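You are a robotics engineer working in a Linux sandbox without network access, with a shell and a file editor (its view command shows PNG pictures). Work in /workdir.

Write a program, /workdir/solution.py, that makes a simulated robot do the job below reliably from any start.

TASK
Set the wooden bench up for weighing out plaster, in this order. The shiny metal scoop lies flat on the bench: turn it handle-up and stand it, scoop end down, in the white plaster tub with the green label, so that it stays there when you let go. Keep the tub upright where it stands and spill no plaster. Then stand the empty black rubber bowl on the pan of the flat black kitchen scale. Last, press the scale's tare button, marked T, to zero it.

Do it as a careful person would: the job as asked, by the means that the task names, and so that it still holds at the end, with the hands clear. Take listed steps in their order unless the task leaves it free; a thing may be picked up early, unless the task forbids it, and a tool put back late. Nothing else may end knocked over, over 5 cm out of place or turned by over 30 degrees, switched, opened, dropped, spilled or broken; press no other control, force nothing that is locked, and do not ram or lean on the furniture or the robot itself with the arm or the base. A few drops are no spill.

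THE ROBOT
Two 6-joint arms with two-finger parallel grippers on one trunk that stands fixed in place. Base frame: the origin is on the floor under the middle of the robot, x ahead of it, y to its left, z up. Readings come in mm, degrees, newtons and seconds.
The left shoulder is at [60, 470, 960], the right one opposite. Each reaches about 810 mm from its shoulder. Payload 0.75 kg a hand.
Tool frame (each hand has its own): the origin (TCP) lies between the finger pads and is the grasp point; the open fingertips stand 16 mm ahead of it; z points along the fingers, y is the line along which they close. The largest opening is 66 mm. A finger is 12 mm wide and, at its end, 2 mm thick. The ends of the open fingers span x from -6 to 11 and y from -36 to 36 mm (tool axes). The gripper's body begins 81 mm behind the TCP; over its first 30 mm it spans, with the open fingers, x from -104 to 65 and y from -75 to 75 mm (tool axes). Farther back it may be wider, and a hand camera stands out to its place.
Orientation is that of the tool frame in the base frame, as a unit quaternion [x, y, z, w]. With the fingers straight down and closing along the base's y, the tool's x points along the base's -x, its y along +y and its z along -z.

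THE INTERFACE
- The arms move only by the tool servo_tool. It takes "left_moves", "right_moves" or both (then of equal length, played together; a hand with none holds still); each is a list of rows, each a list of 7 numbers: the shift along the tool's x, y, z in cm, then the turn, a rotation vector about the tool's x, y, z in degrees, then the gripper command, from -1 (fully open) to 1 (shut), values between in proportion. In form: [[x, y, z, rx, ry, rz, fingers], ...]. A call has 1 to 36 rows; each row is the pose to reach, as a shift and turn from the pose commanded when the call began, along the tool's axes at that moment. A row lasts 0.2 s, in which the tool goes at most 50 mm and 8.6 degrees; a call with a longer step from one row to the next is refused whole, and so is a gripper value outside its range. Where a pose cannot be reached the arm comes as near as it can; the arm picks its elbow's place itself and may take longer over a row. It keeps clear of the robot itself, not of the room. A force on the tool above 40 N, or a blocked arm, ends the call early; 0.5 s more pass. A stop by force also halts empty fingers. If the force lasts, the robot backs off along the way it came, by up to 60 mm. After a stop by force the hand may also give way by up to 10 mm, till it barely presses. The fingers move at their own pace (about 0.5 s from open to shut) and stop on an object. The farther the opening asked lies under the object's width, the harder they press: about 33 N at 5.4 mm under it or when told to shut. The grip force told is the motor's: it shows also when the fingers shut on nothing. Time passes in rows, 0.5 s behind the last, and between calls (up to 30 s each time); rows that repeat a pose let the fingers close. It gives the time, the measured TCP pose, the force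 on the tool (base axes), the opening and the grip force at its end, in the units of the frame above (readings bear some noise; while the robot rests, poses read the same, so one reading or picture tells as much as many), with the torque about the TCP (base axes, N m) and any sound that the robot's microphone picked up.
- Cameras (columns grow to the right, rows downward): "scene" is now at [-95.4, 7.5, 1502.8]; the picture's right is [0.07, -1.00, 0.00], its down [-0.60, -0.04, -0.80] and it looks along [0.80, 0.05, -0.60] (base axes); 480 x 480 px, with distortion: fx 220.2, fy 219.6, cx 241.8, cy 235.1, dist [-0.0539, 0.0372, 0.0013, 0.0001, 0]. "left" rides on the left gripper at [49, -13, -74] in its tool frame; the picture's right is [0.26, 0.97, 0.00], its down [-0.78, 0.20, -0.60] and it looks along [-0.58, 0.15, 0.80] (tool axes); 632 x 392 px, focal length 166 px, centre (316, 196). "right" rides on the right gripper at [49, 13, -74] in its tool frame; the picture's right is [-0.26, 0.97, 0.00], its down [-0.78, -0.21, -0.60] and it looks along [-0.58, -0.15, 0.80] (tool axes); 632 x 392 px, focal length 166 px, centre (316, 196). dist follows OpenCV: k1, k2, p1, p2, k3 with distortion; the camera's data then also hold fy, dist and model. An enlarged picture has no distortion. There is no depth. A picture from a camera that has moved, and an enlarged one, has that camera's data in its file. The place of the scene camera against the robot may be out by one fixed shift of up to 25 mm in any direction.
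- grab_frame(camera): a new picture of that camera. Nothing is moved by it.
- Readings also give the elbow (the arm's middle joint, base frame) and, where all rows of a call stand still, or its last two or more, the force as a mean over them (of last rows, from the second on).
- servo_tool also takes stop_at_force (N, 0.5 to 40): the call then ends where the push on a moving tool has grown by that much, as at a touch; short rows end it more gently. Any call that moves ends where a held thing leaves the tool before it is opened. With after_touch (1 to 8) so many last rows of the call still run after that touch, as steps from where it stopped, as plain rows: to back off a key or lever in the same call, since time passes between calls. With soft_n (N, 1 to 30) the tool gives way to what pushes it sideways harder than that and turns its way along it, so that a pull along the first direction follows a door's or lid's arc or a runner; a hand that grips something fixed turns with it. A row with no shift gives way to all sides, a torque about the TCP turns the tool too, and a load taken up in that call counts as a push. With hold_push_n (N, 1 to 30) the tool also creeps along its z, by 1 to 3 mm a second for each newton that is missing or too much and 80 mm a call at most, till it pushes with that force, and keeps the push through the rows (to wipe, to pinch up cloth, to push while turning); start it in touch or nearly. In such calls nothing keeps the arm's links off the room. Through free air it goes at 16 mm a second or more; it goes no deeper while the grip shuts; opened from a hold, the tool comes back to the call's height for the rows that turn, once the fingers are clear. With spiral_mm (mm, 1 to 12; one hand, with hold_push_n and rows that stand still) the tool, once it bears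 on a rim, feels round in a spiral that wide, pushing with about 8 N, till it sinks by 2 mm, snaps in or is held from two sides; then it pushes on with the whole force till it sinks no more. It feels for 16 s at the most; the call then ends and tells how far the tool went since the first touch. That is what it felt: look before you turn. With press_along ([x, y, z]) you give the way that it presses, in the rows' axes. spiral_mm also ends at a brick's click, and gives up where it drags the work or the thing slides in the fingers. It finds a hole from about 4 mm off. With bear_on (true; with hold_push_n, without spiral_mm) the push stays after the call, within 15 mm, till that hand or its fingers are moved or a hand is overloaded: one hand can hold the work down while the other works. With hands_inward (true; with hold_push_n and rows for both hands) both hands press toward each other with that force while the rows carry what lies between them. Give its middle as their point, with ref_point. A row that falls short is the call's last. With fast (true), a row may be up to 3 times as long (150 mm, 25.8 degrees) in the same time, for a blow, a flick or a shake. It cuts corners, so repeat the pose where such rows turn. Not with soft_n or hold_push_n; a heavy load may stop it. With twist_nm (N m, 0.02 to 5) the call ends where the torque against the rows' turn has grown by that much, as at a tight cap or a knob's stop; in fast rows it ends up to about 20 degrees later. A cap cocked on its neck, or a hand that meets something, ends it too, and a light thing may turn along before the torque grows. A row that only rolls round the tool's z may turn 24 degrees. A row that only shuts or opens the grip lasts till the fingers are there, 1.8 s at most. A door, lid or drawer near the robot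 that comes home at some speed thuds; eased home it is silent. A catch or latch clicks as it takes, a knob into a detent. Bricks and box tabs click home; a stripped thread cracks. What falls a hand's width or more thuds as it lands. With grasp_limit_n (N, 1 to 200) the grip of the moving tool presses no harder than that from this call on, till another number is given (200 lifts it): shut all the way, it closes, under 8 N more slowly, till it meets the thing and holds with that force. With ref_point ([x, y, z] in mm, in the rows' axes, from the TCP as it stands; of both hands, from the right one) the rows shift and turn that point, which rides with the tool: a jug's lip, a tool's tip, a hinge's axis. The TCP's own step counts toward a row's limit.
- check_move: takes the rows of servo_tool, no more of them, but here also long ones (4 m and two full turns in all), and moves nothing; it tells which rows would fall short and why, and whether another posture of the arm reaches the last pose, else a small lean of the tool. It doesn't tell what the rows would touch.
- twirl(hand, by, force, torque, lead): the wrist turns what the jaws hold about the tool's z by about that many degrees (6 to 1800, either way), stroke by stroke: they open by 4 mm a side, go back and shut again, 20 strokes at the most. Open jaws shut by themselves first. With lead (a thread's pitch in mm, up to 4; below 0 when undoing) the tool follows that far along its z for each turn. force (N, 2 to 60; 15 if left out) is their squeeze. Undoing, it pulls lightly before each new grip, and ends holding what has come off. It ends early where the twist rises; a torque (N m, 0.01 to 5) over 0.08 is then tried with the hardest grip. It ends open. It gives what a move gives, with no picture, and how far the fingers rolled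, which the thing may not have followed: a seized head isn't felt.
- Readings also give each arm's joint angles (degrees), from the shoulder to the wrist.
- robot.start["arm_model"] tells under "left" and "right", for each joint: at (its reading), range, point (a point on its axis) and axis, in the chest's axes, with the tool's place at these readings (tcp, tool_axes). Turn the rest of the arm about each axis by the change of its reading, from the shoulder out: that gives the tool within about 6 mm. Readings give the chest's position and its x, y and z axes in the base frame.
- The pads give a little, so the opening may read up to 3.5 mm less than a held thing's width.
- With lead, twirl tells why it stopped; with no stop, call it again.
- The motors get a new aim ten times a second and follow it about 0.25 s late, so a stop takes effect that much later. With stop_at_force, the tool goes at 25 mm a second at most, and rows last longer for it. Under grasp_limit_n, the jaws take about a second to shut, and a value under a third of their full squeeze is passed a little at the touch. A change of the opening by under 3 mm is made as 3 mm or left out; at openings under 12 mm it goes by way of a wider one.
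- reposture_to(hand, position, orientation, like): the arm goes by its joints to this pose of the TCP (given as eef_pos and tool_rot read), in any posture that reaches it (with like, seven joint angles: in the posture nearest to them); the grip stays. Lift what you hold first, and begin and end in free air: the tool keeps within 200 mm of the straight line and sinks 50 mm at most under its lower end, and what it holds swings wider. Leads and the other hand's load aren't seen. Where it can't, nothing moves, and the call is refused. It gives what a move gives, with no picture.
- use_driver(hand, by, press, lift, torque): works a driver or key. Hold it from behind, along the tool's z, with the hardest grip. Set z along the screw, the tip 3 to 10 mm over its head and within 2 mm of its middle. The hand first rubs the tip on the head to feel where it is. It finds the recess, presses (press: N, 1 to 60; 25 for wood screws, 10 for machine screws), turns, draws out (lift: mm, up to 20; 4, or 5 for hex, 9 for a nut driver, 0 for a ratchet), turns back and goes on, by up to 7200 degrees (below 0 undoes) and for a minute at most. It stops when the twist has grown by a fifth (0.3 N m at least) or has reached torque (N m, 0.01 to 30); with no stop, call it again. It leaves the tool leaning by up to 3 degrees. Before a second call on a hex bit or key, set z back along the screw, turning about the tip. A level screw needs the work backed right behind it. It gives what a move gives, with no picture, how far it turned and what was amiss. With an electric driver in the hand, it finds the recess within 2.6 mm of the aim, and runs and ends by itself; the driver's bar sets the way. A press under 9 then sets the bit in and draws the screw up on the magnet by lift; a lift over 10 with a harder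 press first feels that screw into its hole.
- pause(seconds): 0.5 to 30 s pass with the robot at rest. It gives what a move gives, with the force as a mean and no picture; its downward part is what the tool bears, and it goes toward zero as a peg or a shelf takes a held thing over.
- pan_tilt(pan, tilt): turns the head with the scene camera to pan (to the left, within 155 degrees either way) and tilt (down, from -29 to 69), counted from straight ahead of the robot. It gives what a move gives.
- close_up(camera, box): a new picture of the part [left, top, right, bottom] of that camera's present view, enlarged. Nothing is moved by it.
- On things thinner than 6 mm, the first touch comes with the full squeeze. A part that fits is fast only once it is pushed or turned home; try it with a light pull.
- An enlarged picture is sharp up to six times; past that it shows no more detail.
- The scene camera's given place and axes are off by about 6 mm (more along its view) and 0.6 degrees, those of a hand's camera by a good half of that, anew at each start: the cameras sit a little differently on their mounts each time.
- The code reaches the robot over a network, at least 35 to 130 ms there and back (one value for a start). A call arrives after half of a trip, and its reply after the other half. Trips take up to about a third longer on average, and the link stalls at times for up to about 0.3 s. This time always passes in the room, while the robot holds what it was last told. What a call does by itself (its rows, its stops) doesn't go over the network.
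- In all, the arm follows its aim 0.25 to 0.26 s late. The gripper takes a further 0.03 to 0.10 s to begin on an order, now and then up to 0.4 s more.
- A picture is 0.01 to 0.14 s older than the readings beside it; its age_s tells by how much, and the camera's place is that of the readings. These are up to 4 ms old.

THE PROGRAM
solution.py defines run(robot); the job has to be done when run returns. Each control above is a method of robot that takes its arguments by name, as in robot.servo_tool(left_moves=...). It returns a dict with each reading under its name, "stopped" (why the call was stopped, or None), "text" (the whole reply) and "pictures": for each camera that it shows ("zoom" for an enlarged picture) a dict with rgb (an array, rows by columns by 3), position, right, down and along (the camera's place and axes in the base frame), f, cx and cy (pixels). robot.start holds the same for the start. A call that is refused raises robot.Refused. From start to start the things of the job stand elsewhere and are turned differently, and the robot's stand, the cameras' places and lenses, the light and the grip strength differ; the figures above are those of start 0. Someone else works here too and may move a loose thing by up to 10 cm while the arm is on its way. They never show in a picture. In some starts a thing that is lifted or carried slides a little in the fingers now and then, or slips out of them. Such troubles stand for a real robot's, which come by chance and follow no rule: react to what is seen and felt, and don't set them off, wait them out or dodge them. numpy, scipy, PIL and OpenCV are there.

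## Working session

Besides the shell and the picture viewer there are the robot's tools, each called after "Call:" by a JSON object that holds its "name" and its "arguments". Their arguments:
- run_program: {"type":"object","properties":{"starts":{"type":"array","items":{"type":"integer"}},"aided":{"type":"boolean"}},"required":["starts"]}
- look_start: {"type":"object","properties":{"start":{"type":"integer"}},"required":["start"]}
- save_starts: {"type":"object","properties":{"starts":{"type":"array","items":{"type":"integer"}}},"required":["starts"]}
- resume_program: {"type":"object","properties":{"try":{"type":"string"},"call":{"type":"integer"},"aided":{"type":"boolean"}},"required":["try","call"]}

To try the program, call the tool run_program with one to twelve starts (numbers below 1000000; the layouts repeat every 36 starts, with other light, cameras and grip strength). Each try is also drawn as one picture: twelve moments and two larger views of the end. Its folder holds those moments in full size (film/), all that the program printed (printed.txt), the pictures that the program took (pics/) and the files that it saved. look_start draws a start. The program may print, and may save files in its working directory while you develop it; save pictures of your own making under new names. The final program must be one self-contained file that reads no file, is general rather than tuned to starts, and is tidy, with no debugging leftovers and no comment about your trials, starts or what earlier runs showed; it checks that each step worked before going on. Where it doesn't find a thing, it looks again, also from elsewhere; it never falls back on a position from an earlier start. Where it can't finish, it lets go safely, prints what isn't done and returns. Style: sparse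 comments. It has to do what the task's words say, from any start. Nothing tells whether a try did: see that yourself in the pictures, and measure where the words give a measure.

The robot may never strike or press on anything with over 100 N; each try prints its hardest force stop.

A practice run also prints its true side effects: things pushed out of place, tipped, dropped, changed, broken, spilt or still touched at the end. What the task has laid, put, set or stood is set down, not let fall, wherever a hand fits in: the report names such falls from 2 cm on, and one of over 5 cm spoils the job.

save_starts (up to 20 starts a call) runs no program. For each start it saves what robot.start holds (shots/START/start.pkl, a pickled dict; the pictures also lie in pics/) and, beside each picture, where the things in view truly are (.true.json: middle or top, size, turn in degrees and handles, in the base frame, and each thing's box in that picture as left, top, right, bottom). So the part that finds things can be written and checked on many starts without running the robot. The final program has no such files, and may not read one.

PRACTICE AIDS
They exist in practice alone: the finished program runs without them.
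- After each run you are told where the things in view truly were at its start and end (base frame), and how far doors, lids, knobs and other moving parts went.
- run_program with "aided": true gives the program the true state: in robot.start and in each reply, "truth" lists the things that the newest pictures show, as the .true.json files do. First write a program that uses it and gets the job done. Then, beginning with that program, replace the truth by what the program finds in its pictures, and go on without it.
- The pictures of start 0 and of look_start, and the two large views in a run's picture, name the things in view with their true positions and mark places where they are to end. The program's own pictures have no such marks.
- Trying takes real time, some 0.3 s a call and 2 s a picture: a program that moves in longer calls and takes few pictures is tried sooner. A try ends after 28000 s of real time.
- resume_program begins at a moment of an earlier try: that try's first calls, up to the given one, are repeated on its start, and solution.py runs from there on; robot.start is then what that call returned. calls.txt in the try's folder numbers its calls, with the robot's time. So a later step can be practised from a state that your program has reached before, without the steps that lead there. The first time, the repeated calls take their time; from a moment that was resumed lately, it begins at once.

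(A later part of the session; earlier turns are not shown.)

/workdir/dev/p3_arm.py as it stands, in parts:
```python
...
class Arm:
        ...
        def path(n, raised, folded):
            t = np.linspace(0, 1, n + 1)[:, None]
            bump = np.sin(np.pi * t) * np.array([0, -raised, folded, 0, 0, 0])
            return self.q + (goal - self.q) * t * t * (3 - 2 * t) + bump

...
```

View /tmp/s360.png

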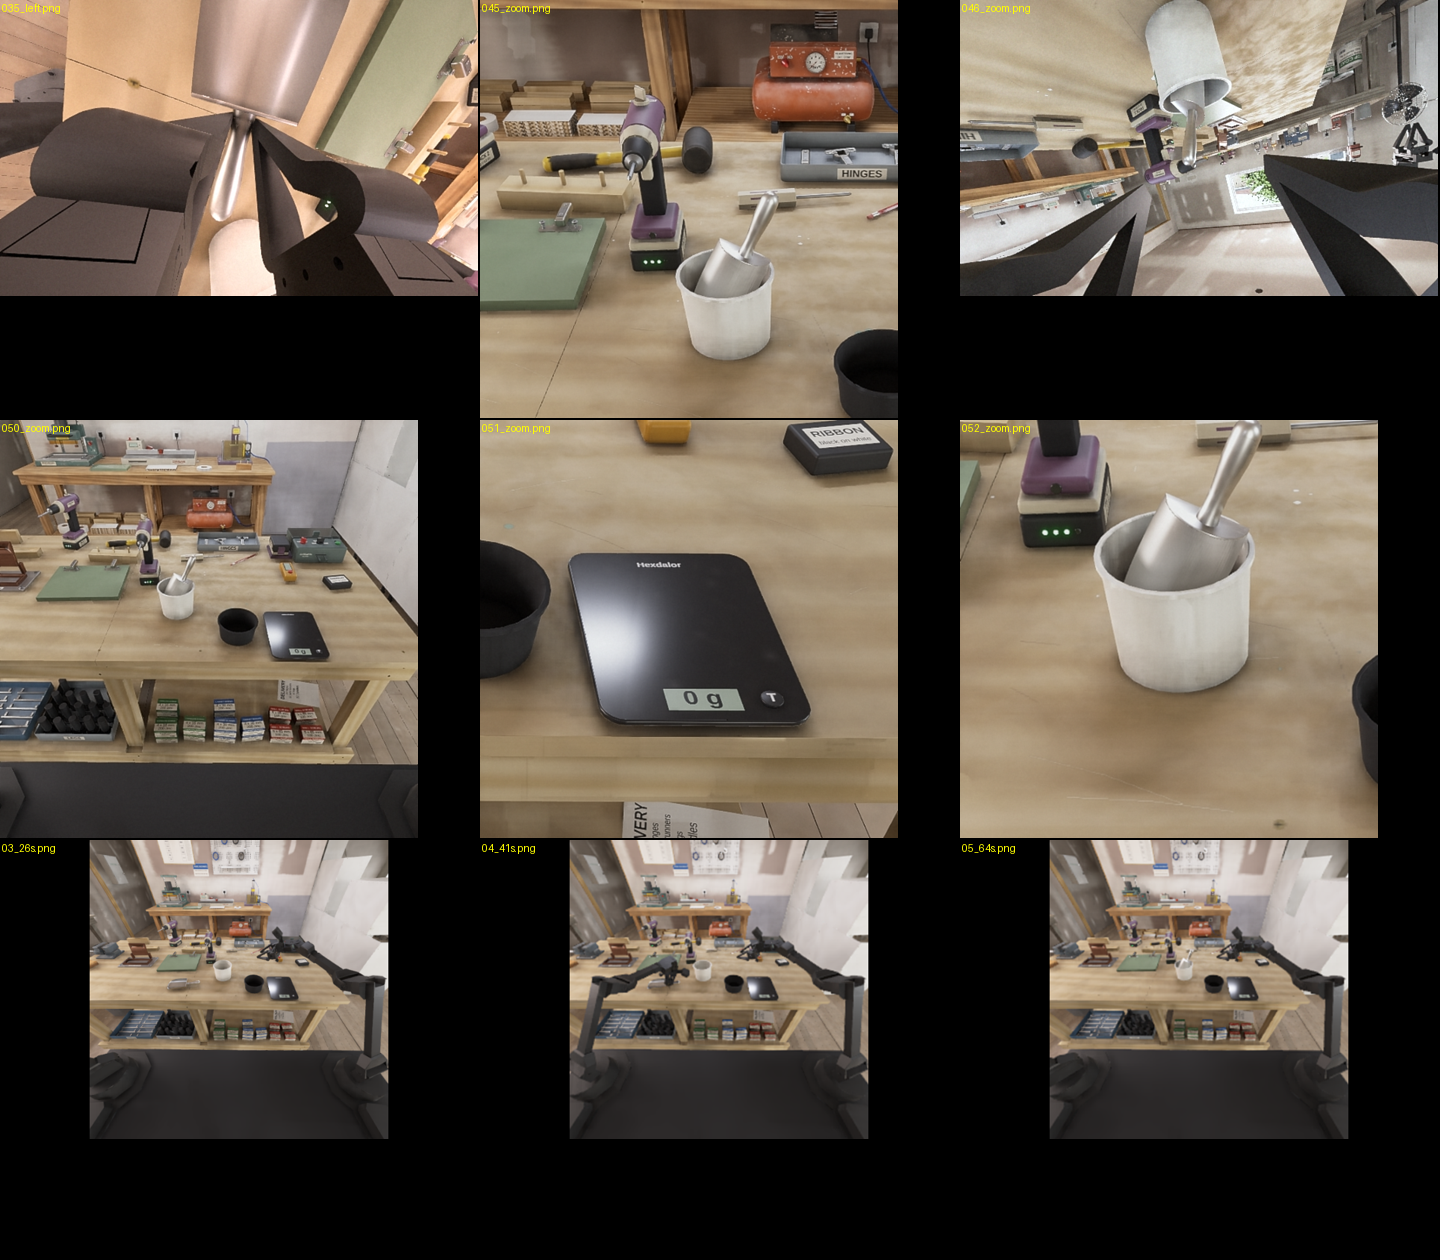

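```bash
cd /workdir/dev && cat build.sh && cat spy.py && sed -n 476,660p ../solution.py
```

```text
cd /workdir/dev; cat p0_head.py p1_things.py p2_vision.py p3_arm.py p4_plan.py p5_job.py $@ > ../solution.py; python -m py_compile ../solution.py; python -m pyflakes ../solution.py 2>/dev/null


# ================= DEV ONLY
import pickle, sys, time as _time
np.set_printoptions(precision=1, suppress=True, linewidth=200)
REC, FITS, TRUTH, LOG = [], [], {}, open('log.txt', 'w')
def _where(n=1):
    f, out = sys._getframe(2), []
    while f:
        c = f.f_code.co_name
        if c in ('held_scoop','scoop_stands','close_look','search_scene','search_from','take_scoop','take','put_down','look_at_scale','tare','stand_scoop','set_bowl','views','__init__','survey','let_go','feel','reach','travel','park','withdraw','fingers','search','reposture','line_up','lower_scoop','lay_scoop_anew','hand_bowl_over','steps_done'):
            out.append(c + (':' + f.f_locals['name'] if 'name' in f.f_locals else ''))
        f = f.f_back
    return '<'.join(out[:n])
def _t(n):
    t = TRUTH.get(n)
    return t and (t.get('centre'), t.get('yaw'), t.get('tilt'), t.get('handles'))
class Spy:
    def __init__(s, r): s.r = r; s.start = r.start; s.Refused = r.Refused; s.n = 0
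    def __getattr__(s, n):
        def f(**k):
            s.n += 1
            try: o = getattr(s.r, n)(**k)
            except s.Refused as e: print('REFUSED', n, e); raise
            for t in o.get('truth', []): TRUTH[t['name']] = t
            ex = [l for l in o['text'].split('\n') if not l.startswith(('clock','left','right','chest','head pan','taken','stops so far')) and 'times; it' not in l and l != 'heard: click']
            if ex: print('   NOTE', s.n, _where(3), str(ex)[:260])
            sd = 'left' if 'left_moves' in k else 'right' if 'right_moves' in k else k.get('hand')
            if sd:
                a = JOB.arms[sd == 'right']; p = tool_pose(o, sd)
                print(s.n, o['clock'], _where(3), sd, p.p, 'w', o[sd + '_width'], 'F', o[sd + '_force'], 'q', o[sd + '_joint angles'], 'click' if 'click' in o['text'] else '', file=LOG, flush=True)
            for name, pic in (o.get('pictures') or {}).items():
                p = {a: b for a, b in pic.items() if a != 'rgb'}; p['png'] = cv2.imencode('.png', pic['rgb'])[1]; pic['id'] = len(REC)
                REC.append(dict(tag=_where(3), call=s.n, cam=k.get('camera'), zoom=name == 'zoom', pic=p, truth=dict(TRUTH),
                                arms={a.side: (a.pose.p, a.pose.R, a.width, a.load and (a.load.held.p, a.load.held.R)) for a in JOB.arms}))
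                print(s.n, o.get('clock'), 'pic', pic['id'], _where(3), 'scoop', _t('flour scoop'), 'tub', _t('plaster tub'), 'bowl', _t('rubber bowl'), file=LOG, flush=True)
            return o
        return f
_fit = fit
def fit(views, look, pose, *a, **k):
    s, p = _fit(views, look, pose, *a, **k)
    name = [n for n in ('SCOOP','SCOOP_UPTURNED','SCOOP_ALOFT','TUB','BOWL','SCALE') if globals()[n] is look][0]
    w = _where(3)
    FITS.append(dict(tag=w, look=name, score=s, pose=(p.p, p.R), prior=(pose.p, pose.R), args=(a, k),
                     views=[dict(id=v.picture['id'], cam=(v.camera.p, v.camera.R), clear=cv2.imencode('.png', v.clear.astype(np.uint8))[1], before=v.before and v.before.picture['id']) for v in views]))
    if not w.startswith('search<'):
        print('      fit', len(FITS) - 1, w, name, round(s, 2), p.p, 'd', p.p - pose.p, rotvec(pose.R.T @ p.R) / DEG, file=LOG, flush=True)
    return s, p
def run(robot):
    global JOB
    JOB = Job(Spy(robot))
    try: JOB.run()
    finally:
        pickle.dump((REC, FITS), open('rec2.pkl', 'wb')); print('calls', JOB.robot.n, 'pics', len(REC), 'clock', JOB.arms[0].reply['clock'], 'cpu', round(_time.process_time()))
_follow = Arm.follow
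_LAGF = open('lag.txt', 'w')
def follow(self, path, *a, **k):
    q0 = self.q
    r = _follow(self, path, *a, **k)
    np.savetxt(_LAGF, [[JOB.robot.n, self.side == 'right', r, k.get('free', True), *q0 / DEG, *path[-1] / DEG, *self.joints(self.aim, path[-1]) / DEG, *self.q / DEG, *self.rising, *self.reply[self.side + '_force']]], '%.2f'); _LAGF.flush()
    return r
Arm.follow = follow
    def commands(self, path):
        """What to ask of the joints so that they pass along the path."""
        furthest = self.q
        for q in path:
            turned = np.where(self.rising, furthest - q, q - furthest) > 0.2 * DEG
            self.rising = self.rising ^ turned
            furthest = np.where(turned, q, np.where(self.rising, np.maximum(furthest, q), np.minimum(furthest, q)))
            reach = UPPER_ARM * np.sin(q[1]) + FOREARM * np.sin(q[1] + q[2])
            lag = self.rising.choose(LAG + self.extra_lag) * [1, reach / 500, 1, 1, 1, 1]
            yield np.clip(q - lag, JOINT_LOW, JOINT_HIGH)

    def follow(self, path, step=30.0, turn=6.0, free=True):
        """Run along the joint path. False if a force ended the move early."""
        begin, poses = self.q, [self.aim]
        for p, R in zip(*self.forward(np.array(list(self.commands(path))))):
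            last = poses[-1]
            spin = rotvec(last.R.T @ R)
            n = int(max(np.linalg.norm(p - last.p) / step, np.linalg.norm(spin) / (turn * DEG))) + 1
            poses += [Pose(last.p + (p - last.p) * k / n, last.R @ rot(spin * k / n)) for k in range(1, n + 1)]
        poses = poses[1:] + poses[-1:]
        if not all(self.send(poses[i:i + 35]) for i in range(0, len(poses), 35)):
            return False
        miss = self.q - path[-1]
        if np.abs(miss).max() > 4 * DEG:
            self.aim_known = False
        elif free:
            learn = (np.abs(self.q - begin) > 0.5 * DEG) * np.array([1, 1, 1, 0, 0, 0])
            self.extra_lag[self.rising, range(6)] += 0.35 * learn * np.clip(miss, -0.6 * DEG, 0.6 * DEG)
        return True

    def send(self, poses):
        back = self.aim.inverse()
        grip = 1 - 2 * self.opening / WIDEST
        rows = [[*(step.p / 10), *(rotvec(step.R) / DEG), grip] for step in (back @ pose for pose in poses)]
        reply = self.robot.servo_tool(**{self.side + "_moves": np.array(rows).tolist()})
        self.aim = poses[-1]
        if reply["stopped"]:
            self.aim, self.aim_known = tool_pose(reply, self.side), False
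        self.read(reply)
        return not reply["stopped"]

    def reposture(self, q):
        """Go to these joints by an absolute move, after which the commanded pose is known."""
        p, R = self.forward(q)
        like = np.insert((q - JOINT_ZERO) * self.signs / DEG, 2, 0)
        self.read(self.robot.reposture_to(hand=self.side, position=p.tolist(), like=like.tolist(),
                                          orientation=Rotation.from_matrix(R).as_quat().tolist()))
        self.aim, self.aim_known = Pose(p, R), not self.reply["stopped"]

    def fingers(self, opening):
        self.opening = opening
        self.send([self.aim] * 3)

    def release(self, opening):
        self.load = None
        self.fingers(opening)

    def line(self, goal, step=20.0):
        begin, spin = self.pose, rotvec(self.pose.R.T @ goal.R)
        n = int(max(np.linalg.norm(goal.p - begin.p) / (0.8 * step), np.linalg.norm(spin) / (4 * DEG))) + 1
        path = [self.q]
        for k in range(1, n + 1):
            between = Pose(begin.p + (goal.p - begin.p) * k / n, begin.R @ rot(spin * k / n))
            path.append(self.joints(between, path[-1]))
        return self.follow(path[1:])

    def reach(self, goal, within=4.0):
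        """Go straight to the goal and work off what the joints fall short by."""
        if not self.can_reach(goal):
            raise Failed(f"the {self.side} hand cannot reach that far")
        for _ in range(3):
            if not (self.line(goal) or self.line(goal)):
                raise Failed(f"the {self.side} hand has met something")
            if self.pose.apart(goal) < within:
                break

    def feel(self, goal, beyond, step=6.0, lag=9.0):
        """Creep down to the goal and on, till the soft arm lags behind or is a step past a click. Tells if so."""
        for height in np.arange(self.pose.p[2] - goal.p[2] - step, -beyond - step / 2, -step):
            target, clicked = goal.shifted(height * UP), self.heard("click")
            # Friction alone can pass for a force on a stretched arm, so one stop is not yet a touch.
            moved = any(self.follow([self.joints(target, self.q)], step=5.0, free=False) for _ in range(2))
            if clicked or not moved or self.pose.p[2] - target.p[2] > lag:
                return True
        return False

    def heard(self, sound):
        return any(line.startswith("heard") and sound in line for line in self.reply["text"].splitlines())

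    def travel(self, goal, posts):
        """Swing over to the goal, arching as high as it takes to clear the posts."""
        points = hand_points(max(self.width, self.opening))
        if self.load:
            points = np.vstack([points, self.load.held(self.load.hull)])
        q = self.joints(goal)
        for _ in range(2):
            if not self.aim_known:
                self.reposture(next(self.commands([self.q])))
            if self.follow(self.arch(q, posts, points)) and self.aim_known:
                return
        raise Failed(f"the {self.side} arm is held up on its way")

    def arch(self, goal, posts, points):
        def path(n, raised, folded):
            t = np.linspace(0, 1, n + 1)[:, None]
            bump = np.sin(np.pi * t) * np.array([0, -raised, folded, 0, 0, 0])
            return self.q + (goal - self.q) * t * t * (3 - 2 * t) + bump

        def cost(shape):
            q = path(24, *shape)
            if q[:, 2].min() < min(self.q[2], goal[2], 50 * DEG) - 2 * DEG:
                return np.inf
            p, R = self.forward(q)
            swept = p[:, None] + points @ R.transpose(0, 2, 1)
            gaps = clearance(swept, posts)
            wanted = np.minimum(45, np.minimum(gaps[0] + 4 * np.arange(25), gaps[-1] + 4 * np.arange(25)[::-1]))
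            astray = swept[..., 0].max() - swept[[0, -1], :, 0].max()
            if self.load:
                astray += max(0, min(SAFE_LOW[0], *p[[0, -1], 0]) - p[:, 0].min())
            return max(0, (wanted - gaps).max()) + 0.3 * astray + (shape[0] + abs(shape[1])) / (8 * DEG)

        shape = min(itertools.product(np.arange(0, 50, 5) * DEG, np.arange(-20, 41, 10) * DEG), key=cost)
        p, R = self.forward(path(24, *shape))
        pace = max(np.linalg.norm(np.diff(p, axis=0), axis=1).max() / 28,
                   np.linalg.norm(rotvec(R[:-1].transpose(0, 2, 1) @ R[1:]), axis=1).max() / (5.5 * DEG))
        return path(int(24 * pace) + 2, *shape)[1:]


# ---------------------------------------------------------------- planning

SCOOP_UPRIGHT = rot_y(-96 * DEG)
OVER_TUB, IN_TUB = TUB_HEIGHT + 22, 4.0
BOWL_OPENING, WALL_LEAN = 48.0, 5 * DEG


def ranked(options):
    """Tuples that begin with a cost, the cheapest first."""
    return sorted(options, key=lambda option: option[0])


def cheapest(options):
    return min(options, key=lambda option: option[0], default=(np.inf, None))


def crowding(poses, points, posts, wanted=25.0):
    """A cost for coming nearer than wanted to the bench or the posts, or for reaching past the work area."""
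    placed = np.vstack([pose(points) for pose in poses])
    gap = clearance(placed, posts)
    if gap < 4:
        return np.inf
    return max(0, (wanted - gap) / 7) ** 2 + max(0, (placed[:, 0].max() - WORK_HIGH[0]) / 15) ** 2


def standing_scoop(tub, facing, height):
    """The scoop upright with its tip this high in the tub."""
    R = rot_z(facing) @ SCOOP_UPRIGHT
    return Pose(tub.p + rot_z(facing) @ [19, 0, height] - R @ SCOOP_TIP, R)


def plan_standing(arm, tub, held, posts):
    """Cost and facing of the best way to stand the held scoop in the tub."""
    grip, plan = held.inverse(), (np.inf, 0.0)
    ahead = heading(tub.p - arm.shoulder) - heading((SCOOP_UPRIGHT @ grip.R)[:, 2])
    for swing in np.arange(-50, 31, 5) * DEG:
        facing = ahead + np.sign(arm.shoulder[1]) * swing
        over, down = (standing_scoop(tub, facing, height) @ grip for height in (OVER_TUB, IN_TUB))
        cost = arm.strain(over, down) + abs(swing + 25 * DEG) / (20 * DEG)
        if cost < plan[0]:
            plan = min(plan, (cost + crowding([down], hand_points(50), posts), facing))
    return plan


def plan_watch(arm, tub):
    """A pose from which the hand's camera sees the tub from the side, across the scene camera's view."""
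    options = []
    for bearing, distance in itertools.product(np.arange(30, 101, 5) * DEG, range(220, 471, 25)):
        yaw = -np.sign(arm.shoulder[1]) * bearing
        tool = Pose(tub.p + rot_z(yaw) @ [-distance, 0, 230], pointing(yaw, 65 * DEG))
        cost = arm.strain(tool) + ((bearing - 75 * DEG) / (15 * DEG)) ** 2 + ((distance - 250) / 80) ** 2
        options.append((cost, tool))
    return cheapest(options)[1]


@dataclass
class HandleGrip:
```

```bash
cd /workdir && sed -n 960,1255p solution.py
```

```text
            spread = [20, 20, 0, 0, 0, 0]
            if camera != "scene":
                view = view.behind(map(self.watcher.pose, finger_parts(WIDEST)))
                spread = [22, 22, 18, 4, 4, 0]
            score, self.tubs[camera] = fit([view], TUB, self.tubs[camera], spread, 12.0)
            if score < 0.35:
                raise Failed("the tub is not where it was")
            views.append(view.aligned(self.tubs[camera], self.tub))
        return views

    def held_scoop(self, worker):
        views = [view.behind(map(worker.pose, hand_parts(worker.width))) for view in self.views()]
        score, scoop = -1.0, None
        for pivot in (0, -20, 20, -40):
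            near = worker.pose @ Pose(np.zeros(3), rot_y(pivot * DEG)) @ worker.load.held
            score, scoop = best([(score, scoop), fit(views, SCOOP_ALOFT, near, [15, 15, 15, 6, 8, 4], 12.0)])
            if score > 0.58:
                break
        if score < 0.46:
            raise Failed("the scoop is not seen over the tub")
        return scoop

    def scoop_stands(self, facing, sure):
        views = [view.behind(map(self.tub, TUB_PARTS)) for view in self.views()]
        for turn in (0, 90, -90, 180):
            near = standing_scoop(self.tub, facing + turn * DEG, IN_TUB)
            score, scoop = fit(views, SCOOP_ALOFT, near, [8, 25, 25, 20, 10, 10], 14.0, 0.3)
            if score > sure and scoop.R[2, 0] > np.cos(40 * DEG):
                return True
        return False


class Job:
    STEPS = ("stand the scoop in the tub", "stand the bowl on the scale", "tare the scale")

    def __init__(self, robot):
        self.robot = robot
        self.arms = [Arm(robot, "left"), Arm(robot, "right")]
        self.bench = Bench(robot, self.arms)
        self.done = self.layings = 0
        self.settings = []  # how far from the pan, as the scene camera has it, the bowl was aimed each time
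        self.pressed = False

    def best_arm(self, plan, *args):
        """Cost, plan and arm for whichever arm does it best."""
        return cheapest((*plan(arm, *args), arm) for arm in self.arms)

    def park(self, *arms):
        for arm in arms or self.arms:
            rest = Pose(np.array([250.0, np.sign(arm.shoulder[1]) * 640, BENCH_Z + 270]), pointing(0.0, 0.0))
            if self.bench.scene is None:
                arm.reposture(arm.joints(rest))
            elif arm.pose.apart(rest) > 40:
                arm.travel(rest, self.bench.posts())

    def find(self, *names):
        """With the arms out of the way, find these things; look from the hands for what the head misses."""
        self.park()
        self.bench.survey(*names)
        for arm in (*self.arms, None):
            missing = [name for name in names if name not in self.bench.seen]
            if not missing:
                return
            if not arm:
                raise Failed(f"the {' and the '.join(missing)} cannot be found")
            self.bench.search_from(arm, missing)
            self.park()

    def take(self, arm, name, grip, hull):
        """Close in till the thing is seen twice in one place, then grip it and lift it."""
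        bench = self.bench
        pose, posts = bench.place(name), bench.posts()
        _, look = cheapest((arm.strain(look) + crowding([look], hand_points(WIDEST), posts, 40) + 0.7 * rank, look)
                           for rank, look in enumerate(grip.looks(pose)))
        arm.opening = WIDEST
        arm.travel(look, posts)
        pose = bench.close_look(arm, name, pose)
        arm.opening = grip.opening
        for _ in range(4):
            if pose.apart(bench.place(name)) > 60:
                raise Failed(f"the {name} has moved")
            arm.reach(grip.hover(pose))
            before, pose = pose, bench.close_look(arm, name, pose)
            if np.linalg.norm((pose.p - before.p)[:2]) < 7:
                break
        else:
            raise Failed(f"the {name} does not keep still")
        bench.confirm(name, pose)
        arm.reach(grip.on(pose))
        arm.fingers(0)
        if not grip.widths[0] < arm.width < grip.widths[1]:
            raise Failed(f"the {arm.side} hand has no proper hold of the {name}")
        lying = Pose(pose.p, bench.lies[name].levelled(pose).R)
        arm.load = Load(hull, grip.held(lying), arm.pose @ grip.on(pose).inverse() @ lying, grip.opening)
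        del bench.seen[name]
        lifts = [arm.pose.backed(back).shifted(up * UP) for back, up in ((15, 35), (35, 20), (55, 5))]
        arm.line(min(lifts, key=arm.strain))

    def put_down(self, arm, place):
        """Lower what the hand holds till it bears, let go and draw back."""
        tool = place @ arm.load.held.inverse()
        arm.travel(tool.shifted(35 * UP), self.bench.posts())
        arm.reach(tool.shifted(20 * UP))
        if not arm.feel(tool, 30):
            raise Failed(f"the {arm.side} hand finds nothing to put its load on")
        arm.release(arm.load.opening)
        self.withdraw(arm)

    def withdraw(self, arm):
        ways = [arm.pose.backed(back).shifted(up * UP) for back, up in ((35, 50), (55, 30), (80, 5))]
        arm.line(min(ways, key=arm.strain))

    def let_go(self):
        """Put back whatever is held and take the hands away from the things."""
        for arm in self.arms:
            if arm.load:
                cost, place = cheapest(free_places(arm, self.bench.posts(), 20 * DEG))
                self.put_down(arm, place if cost < np.inf else arm.load.source)
            if arm.opening == 0:
                arm.fingers(45)
                self.withdraw(arm)
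            elif arm.pose.p[2] < BENCH_Z + 60:
                self.withdraw(arm)

    def take_scoop(self, arm, grip):
        self.take(arm, "scoop", grip, SCOOP_HULL)
        look = self.bench.lies["scoop"].look
        score, scoop = fit([self.bench.from_hand(arm)], look, arm.pose @ arm.load.held, [5, 3, 4, 6, 10, 3], 8.0)
        if score > 0.45:
            arm.load.held = arm.pose.inverse() @ scoop

    def lay_scoop_anew(self):
        bench = self.bench
        self.layings += 1
        cost, grip, arm = self.best_arm(plan_any_grip, bench.place("scoop"), bench.posts("scoop"))
        if cost == np.inf:
            raise Failed("the scoop is out of reach")
        self.take_scoop(arm, grip)
        self.put_down(arm, plan_laying(arm, bench.place("tub"), bench.posts()))

    def line_up(self, worker, watch):
        """Bring the scoop upright over the tub's mouth. Tells which way it faces there."""
        tub, load, posts = watch.tub, worker.load, self.bench.posts()
        taken_at, over, planned = load.held.inverse().p[0], None, None
        for _ in range(7):
            if planned and planned.angle_to(load.held) < 12 * DEG and worker.can_reach(over @ load.held.inverse()):
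                worker.reach(over @ load.held.inverse())
            else:
                cost, facing = plan_standing(worker, tub, load.held, posts)
                if cost == np.inf:
                    raise Failed("the scoop has turned in the fingers")
                over, planned = standing_scoop(tub, facing, OVER_TUB), load.held
                high = (over @ load.held.inverse()).shifted(35 * UP)
                nearer = high.shifted(20 * unit((worker.shoulder - tub.p) * [1, 1, 0]))
                worker.travel(min(high, nearer, key=worker.strain), posts)
            scoop = watch.held_scoop(worker)
            # The tip shows faintly at times, but a hanging scoop cannot rise in the grip.
            scoop = scoop.shifted(min(0, scoop.inverse()(worker.pose.p)[0] - taken_at + 12) * scoop.R[:, 0])
            load.held = worker.pose.inverse() @ scoop
            if np.linalg.norm((over(SCOOP_TIP) - scoop(SCOOP_TIP))[:2]) < 7 and over.angle_to(scoop) < 6 * DEG:
                return facing
        raise Failed("the scoop does not line up with the tub")

    def lower_scoop(self, worker, tub, facing):
        above, inside, bottom = (standing_scoop(tub, facing, height) @ worker.load.held.inverse()
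                                 for height in (TUB_HEIGHT + 8, 25, IN_TUB))
        worker.reach(above)
        if worker.feel(inside, 0, step=12.0, lag=14.0):
            worker.line(above.shifted(20 * UP))
            raise Failed("the scoop has caught on the tub")
        worker.feel(bottom, 24)
        worker.release(30)
        worker.fingers(WIDEST)
        worker.line(worker.pose.backed(90).shifted(20 * UP))

    def stand_scoop(self):
        bench = self.bench
        if not bench.errors:
            self.look_at_scale()
        cost, grip, worker = self.best_arm(plan_scoop, bench.place("scoop"), bench.place("tub"), bench.posts("scoop"))
        if cost > 9 + 30 * self.layings:
            self.lay_scoop_anew()
            return
        self.park(worker)
        watch = TubWatch(bench, self.arms[worker is self.arms[0]])
        self.take_scoop(worker, grip)
        try:
            facing, sure = self.line_up(worker, watch), 0.28
            self.lower_scoop(worker, watch.tub, facing)
        except Failed as trouble:
            if worker.load:
                raise
            print(f"Trouble: {trouble}.")
            self.let_go()
            facing, sure = 0.0, 0.45  # it may yet have slipped into the tub
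        self.park(worker)
        bench.scoop_in_tub = watch.scoop_stands(facing, sure)
        if not bench.scoop_in_tub:
            raise Failed("the scoop does not stand in the tub")

    def look_at_scale(self):
        """The arm that can press the button, its pose for that, and the scale as its camera has it."""
        bench = self.bench
        cost, press, arm = self.best_arm(plan_press, bench.place("scale")(BUTTON), bench.posts("scale"))
        if cost == np.inf:
            raise Failed("the scale is out of reach")
        arm.opening = WIDEST
        arm.travel(press.shifted([15, 0, 105]), bench.posts())
        scale = bench.close_look(arm, "scale", bench.place("scale"))
        bench.confirm("scale", scale)
        return arm, press, scale

    def hand_bowl_over(self):
        bench = self.bench
        bowl, posts = bench.place("bowl"), bench.posts("bowl")
        cost, grip, arm = self.best_arm(lambda arm: cheapest(wall_grips(arm, bowl, posts)))
        if cost == np.inf:
            raise Failed("the bowl is out of reach")
        self.take(arm, "bowl", grip, BOWL_HULL)
        taker = min(self.arms, key=lambda arm: bench.place("scale").apart(Pose(arm.shoulder)))
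        self.put_down(arm, plan_handover(arm, taker, posts))

    def set_bowl(self):
        bench = self.bench
        pan, posts = bench.seen["scale"](PAN), bench.posts("bowl")
        spot, miss = bench.place("scale")(PAN), bench.seen["bowl"].p - pan
        if self.settings:
            spot = pan + self.settings[-1] - 0.7 * miss * (np.linalg.norm(miss) < 35)
        cost, grip, arm = self.best_arm(plan_bowl, bench.place("bowl"), spot, posts)
        if cost == np.inf:
            self.hand_bowl_over()
            return
        self.pressed = False
        self.take(arm, "bowl", grip, BOWL_HULL)
        place = plan_setting(arm, spot, arm.load.held, posts)[1]
        if not place:
            raise Failed("the bowl cannot be brought to the scale")
        self.put_down(arm, place)
        self.settings.append(spot - pan)
        bench.seen["bowl"], bench.lies["bowl"] = bench.seen["scale"] @ Pose(PAN), BOWL_ON_PAN

    def tare(self):
        bench = self.bench
        bowl_on_scale = bench.seen["scale"].inverse() @ bench.seen["bowl"]
        arm, press, scale = self.look_at_scale()
        if bench.close_look(arm, "bowl", scale @ bowl_on_scale).apart(scale @ bowl_on_scale) > 25:
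            raise Failed("the bowl has moved")
        arm.opening = 0
        for _ in range(4):
            arm.reach(Pose(scale(BUTTON) + 20 * UP, press.R).backed(16), within=2.5)
            before, scale = scale, bench.close_look(arm, "scale", scale)
            if np.linalg.norm(scale(BUTTON) - before(BUTTON)) < 4:
                break
        press = Pose(scale(BUTTON), press.R).backed(16)
        arm.reach(press.shifted(8 * UP), within=2.5)
        self.pressed = arm.feel(press, 30, step=3.0, lag=16.0)
        arm.line(press.shifted(100 * UP))
        arm.opening = WIDEST

    def steps_done(self):
        """Look the bench over and count the steps that hold."""
        bench = self.bench
        if not bench.scoop_in_tub:
            self.find("scale", "tub", "bowl", "scoop")
            return 0
        self.find("scale", "tub", "bowl")
        scale = bench.seen["scale"]
        if not self.settings or bench.seen["bowl"].apart(scale @ Pose(PAN)) > 15 + 5 * len(self.settings):
            return 1
        return 3 if self.pressed and shows_zero(bench.scene_at(scale), scale) else 2

    def attempt(self, action):
        try:
            action()
        except (Failed, self.robot.Refused) as trouble:
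            print(f"Trouble: {trouble}.")

    def advance(self):
        self.let_go()
        self.done = self.steps_done()
        if self.done < len(self.STEPS):
            (self.stand_scoop, self.set_bowl, self.tare)[self.done]()

    def run(self):
        for _ in range(16):
            self.attempt(self.advance)
            if self.done == len(self.STEPS):
                print("Done.")
                return
        self.attempt(self.let_go)
        self.attempt(self.park)
        print(f"Not done: {'; '.join(self.STEPS[self.done:])}.")


def run(robot):
    Job(robot).run()
```

```bash
cd /workdir/dev && sh build.sh spy.py; wc -l ../solution.py
```

```text
1317 ../solution.py
```

Call:
{"name": "run_program", "arguments": {"starts": [360,361], "aided": true}}

```text
start 360: the program ran to its end; ended at 181 s after 112 calls; force stops 0; side effects: none; picture: runs/037_start360/film.png
truly, at the start (base frame, mm): flour scoop middle [579.0, 360.0, 901.0], turned -84.0 degrees; plaster tub middle [688.0, 108.0, 930.0], turned 95.0 degrees; rubber bowl middle [569.0, -101.0, 910.0], turned 83.0 degrees; kitchen scale pan top [578.0, -280.0, 898.0], turned -90.0 degrees; kitchen scale middle [560.0, -280.0, 889.0], turned -90.0 degrees
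truly, at the end (base frame, mm): flour scoop middle [671.0, 133.0, 983.0], turned 122.0 degrees; plaster tub middle [687.0, 109.0, 930.0], turned 96.0 degrees; rubber bowl middle [577.0, -279.0, 928.0], turned 87.0 degrees; kitchen scale tare button middle [474.0, -335.0, 899.0], slid to -0.0 (shut 0.0, open 2.0)
truly, parts that move: kitchen scale tare button slides from 0 (shut) to 2 (open) mm: -0 at the start, -0 to 2 on the way, -0 at the end; laser measure key slides from 0 (shut) to 4 (open) mm: -0 at the start, -0 to -0 on the way, -0 at the end; cordless driver chuck turns from 0 (shut) to 360 (open) degrees: -0 at the start, -0 to -0 on the way, -0 at the end; cordless driver trigger slides from 0 (shut) to 8 (open) mm: -0 at the start, -0 to -0 on the way, -0 at the end; cordless driver direction switch turns from 0 (shut) to 90 (open) degrees: 0 at the start, 0 to 0 on the way, 0 at the end; third hinge screw slides from 0 (shut) to 10 (open) mm: 0 at the start, 0 to 0 on the way, 0 at the end; fourth hinge screw slides from 0 (shut) to 10 (open) mm: 0 at the start, 0 to 0 on the way, 0 at the end; second hinge screw slides from 0 (shut) to 10 (open) mm: 0 at the start, 0 to 0 on the way, 0 at the end
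Done.
calls 112 pics 38 clock 160.1 cpu 27

start 361: the program ran to its end; ended at 186 s after 113 calls; force stops 0; side effects: none; picture: runs/037_start361/film.png
truly, at the start (base frame, mm): flour scoop middle [529.0, 300.0, 901.0], turned -146.0 degrees; plaster tub middle [612.0, 102.0, 930.0], turned 119.0 degrees; rubber bowl middle [612.0, -90.0, 910.0], turned -50.0 degrees; kitchen scale pan top [578.0, -280.0, 898.0], turned -90.0 degrees; kitchen scale middle [560.0, -280.0, 889.0], turned -90.0 degrees
truly, at the end (base frame, mm): flour scoop middle [591.0, 123.0, 982.0], turned 139.0 degrees; plaster tub middle [612.0, 102.0, 930.0], turned 119.0 degrees; rubber bowl middle [579.0, -294.0, 928.0], turned -85.0 degrees; kitchen scale tare button middle [474.0, -335.0, 899.0], slid to -0.0 (shut 0.0, open 2.0)
truly, parts that move: kitchen scale tare button slides from 0 (shut) to 2 (open) mm: -0 at the start, -0 to 2 on the way, -0 at the end; laser measure key slides from 0 (shut) to 4 (open) mm: -0 at the start, -0 to -0 on the way, -0 at the end; cordless driver chuck turns from 0 (shut) to 360 (open) degrees: -0 at the start, -0 to -0 on the way, -0 at the end; cordless driver trigger slides from 0 (shut) to 8 (open) mm: -0 at the start, -0 to -0 on the way, -0 at the end; cordless driver direction switch turns from 0 (shut) to 90 (open) degrees: 0 at the start, 0 to 0 on the way, 0 at the end
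Done.
calls 113 pics 38 clock 167.0 cpu 26
```

```bash
cd /workdir && cp dev/final_v1.py solution.py && md5sum solution.py runs/036_start360/solution.py && ls runs/037_start360 && sed -n 1,200p runs/037_start360/log.txt | cut -c1-260 | sed -n 28,75p; echo; sed -n 26,34p runs/037_start360/calls.txt
```

```text
6f03375fd4b09343ed4e44ed5ff41e7c  solution.py
6f03375fd4b09343ed4e44ed5ff41e7c  runs/036_start360/solution.py
calls.txt
film
film.png
lag.txt
log.txt
pics
printed.txt
rec2.pkl
solution.py
      fit 30 close_look:scoop<take:scoop<take_scoop SCOOP 0.65 [583.8 304.5 915.1] d [-3.  14.3 10.1] [ 7.7  0.4 -2.8]
22 38.3 reach<take:scoop<take_scoop left [570.8 304.7 963.9] w 44.0 F [-22.1, 11.9, -5.3] q [26.9, 37.3, 0.0, 56.0, -24.8, 86.5, -51.5] 
24 None pic 12 close_look:scoop<take:scoop<take_scoop scoop ([579.0, 360.0, 901.0], -84.0, 0, [[587.0, 295.0, 905.0]]) tub ([688.0, 108.0, 930.0], 95.0, 0, None) bowl ([569.0, -101.0, 910.0], 83.0, 0, None)
      fit 31 close_look:scoop<take:scoop<take_scoop SCOOP 0.66 [584.5 302.7 914.3] d [ 0.7 -1.8  9.3] [3.9 1.7 0.6]
      fit 32 close_look:scoop<take:scoop<take_scoop SCOOP 0.66 [584.5 302.8 914.4] d [ 0.7 -1.8  9.4] [3.6 1.8 0.7]
25 41.4 reach<take:scoop<take_scoop left [582.4 322.5 916.3] w 44.0 F [2.1, -2.5, 5.6] q [24.6, 39.7, 0.0, 60.9, -25.2, 79.3, -50.1] 
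26 42.8 fingers<take:scoop<take_scoop left [582.8 322.7 915.4] w 16.2 F [7.0, -5.8, 9.1] q [24.7, 39.7, 0.0, 61.2, -25.5, 78.9, -49.8] 
27 44.6 take:scoop<take_scoop<stand_scoop left [578.6 315.3 960.7] w 16.2 F [-0.8, 1.4, -9.7] q [25.5, 38.3, 0.0, 54.9, -24.7, 86.4, -52.4] 
29 None pic 13 take_scoop<stand_scoop scoop ([575.0, 352.0, 946.0], -84.0, 0, [[583.0, 287.0, 950.0]]) tub ([688.0, 108.0, 930.0], 95.0, 0, None) bowl ([569.0, -101.0, 910.0], 83.0, 0, None)
      fit 33 take_scoop<stand_scoop SCOOP 0.62 [580.5 295.1 960.5] d [-0.9 -0.6  0. ] [ 0.9  1.4 -0.3]
30 52.6 travel<line_up<stand_scoop left [ 656.7  124.7 1187.4] w 15.5 F [-10.0, 3.6, -0.8] q [24.1, 31.7, 0.0, 49.0, 44.1, 30.7, -42.9] 
32 None pic 14 views<held_scoop<line_up scoop ([669.0, 109.0, 1153.0], 126.0, 98, [[663.0, 120.0, 1217.0]]) tub ([688.0, 108.0, 930.0], 95.0, 0, None) bowl ([569.0, -101.0, 910.0], 83.0, 0, None)
      fit 34 views<held_scoop<line_up TUB 0.82 [685.7 120.1 880. ] d [0.2 0.  0. ] [0. 0. 0.]
33 None pic 15 views<held_scoop<line_up scoop ([669.0, 109.0, 1153.0], 126.0, 98, [[663.0, 120.0, 1217.0]]) tub ([688.0, 108.0, 930.0], 95.0, 0, None) bowl ([569.0, -101.0, 910.0], 83.0, 0, None)
      fit 35 views<held_scoop<line_up TUB 0.73 [682.3 104.5 871.5] d [-0.3 -0.3  0.1] [-0.4  0.2  0. ]
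      fit 36 held_scoop<line_up<stand_scoop SCOOP_ALOFT 0.66 [ 654.5  111.3 1211.7] d [ -0.7 -14.5   4.3] [ 3.7 -2.5 -2.4]
34 55.9 reach<line_up<stand_scoop left [ 673.5  128.6 1145. ] w 15.5 F [-26.9, 7.7, -7.8] q [21.6, 37.6, 0.0, 44.7, 49.3, 37.0, -48.0] 
36 None pic 16 views<held_scoop<line_up scoop ([682.0, 113.0, 1110.0], 99.0, 95, [[681.0, 123.0, 1175.0]]) tub ([688.0, 108.0, 930.0], 95.0, 0, None) bowl ([569.0, -101.0, 910.0], 83.0, 0, None)
      fit 37 views<held_scoop<line_up TUB 0.77 [685.8 120.1 880. ] d [0.1 0.  0. ] [0. 0. 0.]
37 None pic 17 views<held_scoop<line_up scoop ([683.0, 113.0, 1110.0], 99.0, 95, [[681.0, 123.0, 1175.0]]) tub ([688.0, 108.0, 930.0], 95.0, 0, None) bowl ([569.0, -101.0, 910.0], 83.0, 0, None)
      fit 38 views<held_scoop<line_up TUB 0.71 [682.3 104.1 871.6] d [-0.1 -0.4  0.1] [-0. -0. -0.]
      fit 39 held_scoop<line_up<stand_scoop SCOOP_ALOFT 0.69 [ 670.4  113.6 1172. ] d [-1.4 -1.2  2.7] [ 0.3  0.6 -0.6]
38 58.9 reach<lower_scoop<stand_scoop left [ 676.8  129.4 1126.4] w 15.5 F [4.6, -1.3, 5.4] q [21.2, 38.0, 0.0, 47.9, 54.8, 35.3, -53.7] 
39 60.2 feel<lower_scoop<stand_scoop left [ 677.2  129.4 1106.9] w 15.5 F [27.6, -10.4, 1.9] q [21.2, 38.0, 0.0, 51.6, 58.9, 33.5, -58.7] 
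40 61.6 feel<lower_scoop<stand_scoop left [ 676.4  129.2 1096.8] w 15.5 F [27.0, -9.5, 1.8] q [21.2, 37.9, 0.0, 53.7, 61.9, 32.6, -62.3] 
41 62.9 feel<lower_scoop<stand_scoop left [ 676.3  129.8 1086.3] w 15.5 F [24.1, -8.9, 1.0] q [21.2, 37.8, 0.0, 56.0, 65.3, 31.5, -66.3] 
42 64.3 feel<lower_scoop<stand_scoop left [ 675.8  130.3 1079.2] w 15.5 F [20.8, -6.9, 0.2] q [21.2, 37.8, 0.0, 57.6, 68.4, 30.6, -69.8] 
43 66.9 feel<lower_scoop<stand_scoop left [ 677.   131.3 1061.6] w 15.5 F [-7.3, 1.3, 2.0] q [21.1, 38.3, 0.0, 59.7, 71.4, 29.6, -73.3] 
44 68.2 feel<lower_scoop<stand_scoop left [ 675.7  130.4 1050.2] w 15.5 F [3.5, 0.3, 4.7] q [21.1, 38.7, 0.0, 61.2, 74.9, 29.4, -77.3] 
45 69.6 feel<lower_scoop<stand_scoop left [ 676.   130.4 1039.8] w 15.5 F [3.4, -1.1, 5.4] q [21.1, 39.2, 0.0, 62.4, 78.2, 29.0, -81.0] 
46 70.8 feel<lower_scoop<stand_scoop left [ 675.3  131.1 1033.4] w 15.5 F [4.3, -0.7, 6.4] q [21.1, 39.4, 0.0, 63.6, 81.3, 28.6, -84.3] 
47 71.9 feel<lower_scoop<stand_scoop left [ 676.1  130.9 1028.8] w 15.5 F [3.2, -0.6, 6.7] q [21.1, 39.7, 0.0, 64.0, 82.9, 28.5, -86.1] 
48 73.1 feel<lower_scoop<stand_scoop left [ 676.4  131.4 1027.1] w 15.5 F [2.4, -1.0, 7.8] q [21.1, 39.8, 0.0, 64.4, 84.9, 28.4, -88.0] 
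49 74.3 feel<lower_scoop<stand_scoop left [ 676.5  131.5 1026.9] w 15.5 F [3.1, -0.1, 10.0] q [21.1, 39.8, 0.0, 64.8, 86.9, 28.3, -89.8] 
50 76.5 fingers<lower_scoop<stand_scoop left [ 676.7  131.5 1027.3] w 30.5 F [2.0, -0.4, 1.5] q [21.1, 39.8, 0.0, 64.8, 87.2, 28.3, -89.9] 
51 77.8 fingers<lower_scoop<stand_scoop left [ 676.6  131.5 1027.1] w 65.9 F [-2.8, 0.5, -0.8] q [21.1, 39.8, 0.0, 64.8, 87.1, 28.3, -89.9] 
52 80.2 lower_scoop<stand_scoop left [ 620.9  199.4 1064.5] w 65.9 F [19.3, -7.2, -2.0] q [15.6, 22.7, 0.0, 86.5, 92.3, 33.4, -97.8] 
53 87.8 travel<park<stand_scoop left [ 249.2  640.7 1149.9] w 65.9 F [0.7, 1.2, -8.0] q [-42.1, -17.4, 0.0, 90.8, 0.1, 106.6, -42.1] 
54 88.6 travel<park<stand_scoop left [ 248.5  640.4 1150.8] w 65.9 F [1.6, 2.7, -3.0] q [-42.0, -17.6, 0.0, 90.8, -0.2, 106.6, -41.9] 
56 None pic 18 views<scoop_stands<stand_scoop scoop ([671.0, 133.0, 983.0], 122.0, 110, [[659.0, 156.0, 1043.0]]) tub ([687.0, 109.0, 930.0], 96.0, 0, None) bowl ([569.0, -101.0, 910.0], 83.0, 0, None)
      fit 40 views<scoop_stands<stand_scoop TUB 0.77 [685.2 121.  880. ] d [-0.6  0.9  0. ] [0. 0. 0.]
57 None pic 19 views<scoop_stands<stand_scoop scoop ([671.0, 133.0, 983.0], 122.0, 110, [[659.0, 156.0, 1043.0]]) tub ([687.0, 109.0, 930.0], 96.0, 0, None) bowl ([569.0, -101.0, 910.0], 83.0, 0, None)
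      fit 41 views<scoop_stands<stand_scoop TUB 0.66 [681.4 105.1 871.8] d [-0.8  0.9  0.2] [ 0.4 -0.1  0. ]
      fit 42 scoop_stands<stand_scoop SCOOP_ALOFT 0.66 [ 651.1  149.4 1042.3] d [-22.   34.4  -9.9] [ -1.7 -16.7  -1.5]
58 98.3 travel<park<steps_done right [ 267.3 -638.1 1148.4] w 65.9 F [8.6, -6.3, 6.0] q [-40.2, -15.9, 0.0, 89.8, 1.6, 105.1, -42.7] 
59 99.8 travel<park<steps_done right [ 249.2 -641.1 1149.6] w 65.9 F [7.1, -5.3, 3.5] q [-42.0, -17.1, 0.0, 90.6, -0.2, 106.9, -41.9] 
60 None pic 20 survey<steps_done scoop ([671.0, 133.0, 983.0], 122.0, 110, [[659.0, 156.0, 1043.0]]) tub ([687.0, 109.0, 930.0], 96.0, 0, None) bowl ([569.0, -101.0, 910.0], 83.0, 0, None)
61 None pic 21 search_scene:scale<survey:scale<steps_done scoop ([671.0, 133.0, 983.0], 122.0, 110, [[659.0, 156.0, 1043.0]]) tub ([687.0, 109.0, 930.0], 96.0, 0, None) bowl ([569.0, -101.0, 910.0], 83.0, 0, None)

26 42.8 s servo_tool
27 44.6 s servo_tool
28 45.7 s pause
29 45.8 s grab_frame
30 52.6 s servo_tool
31 53.7 s pause
32 53.8 s close_up
33 54.0 s close_up
34 55.9 s servo_tool
```

```bash
cd /workdir && cat runs/036_start361/calls.txt | sed -n 25,80p | tr '\n' ';'; echo; ls runs/036_start361/pics | grep png | tr '\n' ' '
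```

```text
25 56.7 s servo_tool;26 57.7 s servo_tool;27 57.7 s close_up;28 59.3 s close_up;29 60.0 s close_up;30 61.0 s close_up;31 64.3 s close_up;32 72.3 s servo_tool;33 73.3 s servo_tool;34 73.3 s grab_frame;35 73.4 s grab_frame;36 74.5 s pause;37 74.6 s close_up;38 74.9 s close_up;39 82.8 s servo_tool;40 83.8 s servo_tool;41 84.9 s pause;42 85.0 s grab_frame;43 87.1 s servo_tool;44 88.2 s pause;45 88.2 s grab_frame;46 90.1 s servo_tool;47 91.5 s servo_tool;48 93.2 s servo_tool;49 94.4 s pause;50 94.5 s grab_frame;51 101.2 s servo_tool;52 102.4 s pause;53 102.4 s close_up;54 102.7 s close_up;55 111.1 s servo_tool;56 112.0 s servo_tool;57 113.2 s servo_tool;58 114.4 s servo_tool;59 115.5 s servo_tool;60 116.7 s servo_tool;61 117.8 s servo_tool;62 119.2 s servo_tool;63 121.4 s servo_tool;64 128.9 s servo_tool;65 129.7 s servo_tool;66 137.3 s servo_tool;67 138.3 s servo_tool;68 138.4 s close_up;69 139.8 s close_up;70 140.5 s close_up;71 141.5 s close_up;72 145.1 s close_up;73 153.1 s servo_tool;74 154.0 s servo_tool;75 154.1 s grab_frame;76 154.1 s grab_frame;77 155.3 s pause;78 155.3 s close_up;79 155.5 s close_up;80 163.2 s servo_tool;
000_left.png 000_right.png 000_scene.png 005_scene.png 006_zoom.png 007_zoom.png 008_zoom.png 009_zoom.png 010_zoom.png 015_right.png 018_scene.png 019_right.png 021_zoom.png 022_zoom.png 027_left.png 034_zoom.png 035_zoom.png 036_zoom.png 037_zoom.png 038_zoom.png 043_scene.png 044_right.png 046_zoom.png 047_zoom.png 052_left.png 056_left.png 062_left.png 066_zoom.png 067_zoom.png 085_zoom.png 086_zoom.png 087_zoom.png 088_zoom.png 089_zoom.png 094_scene.png 095_right.png 097_zoom.png 098_zoom.png 103_left.png 106_left.png 112_left.png 116_zoom.png 117_zoom.png 120_zoom.png 121_zoom.png 145_zoom.png 146_zoom.png 149_zoom.png 150_zoom.png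 152_zoom.png 153_zoom.png 158_right.png 161_right.png 178_zoom.png 179_zoom.png 180_zoom.png 181_zoom.png 184_right.png 186_right.png 190_right.png 201_zoom.png 202_zoom.png 203_zoom.png 204_zoom.png 205_zoom.png 
```

```bash
cd /workdir && python3 - <<'E'
import os
from PIL import Image, ImageDraw
d='runs/036_start361/pics/'
fs=[d+n for n in ['062_left.png','066_zoom.png','067_zoom.png','085_zoom.png','116_zoom.png','117_zoom.png']]
W=Image.new('RGB',(3*520,2*480))
for i,f in enumerate(fs):
    im=Image.open(f).convert('RGB'); im.thumbnail((518,478))
    x=(i%3)*520;y=(i//3)*480
    W.paste(im,(x,y)); ImageDraw.Draw(W).text((x+2,y+2),os.path.basename(f),fill=(255,255,0))
W.save('/tmp/s361.png')
E
```

```text
(no output)
```

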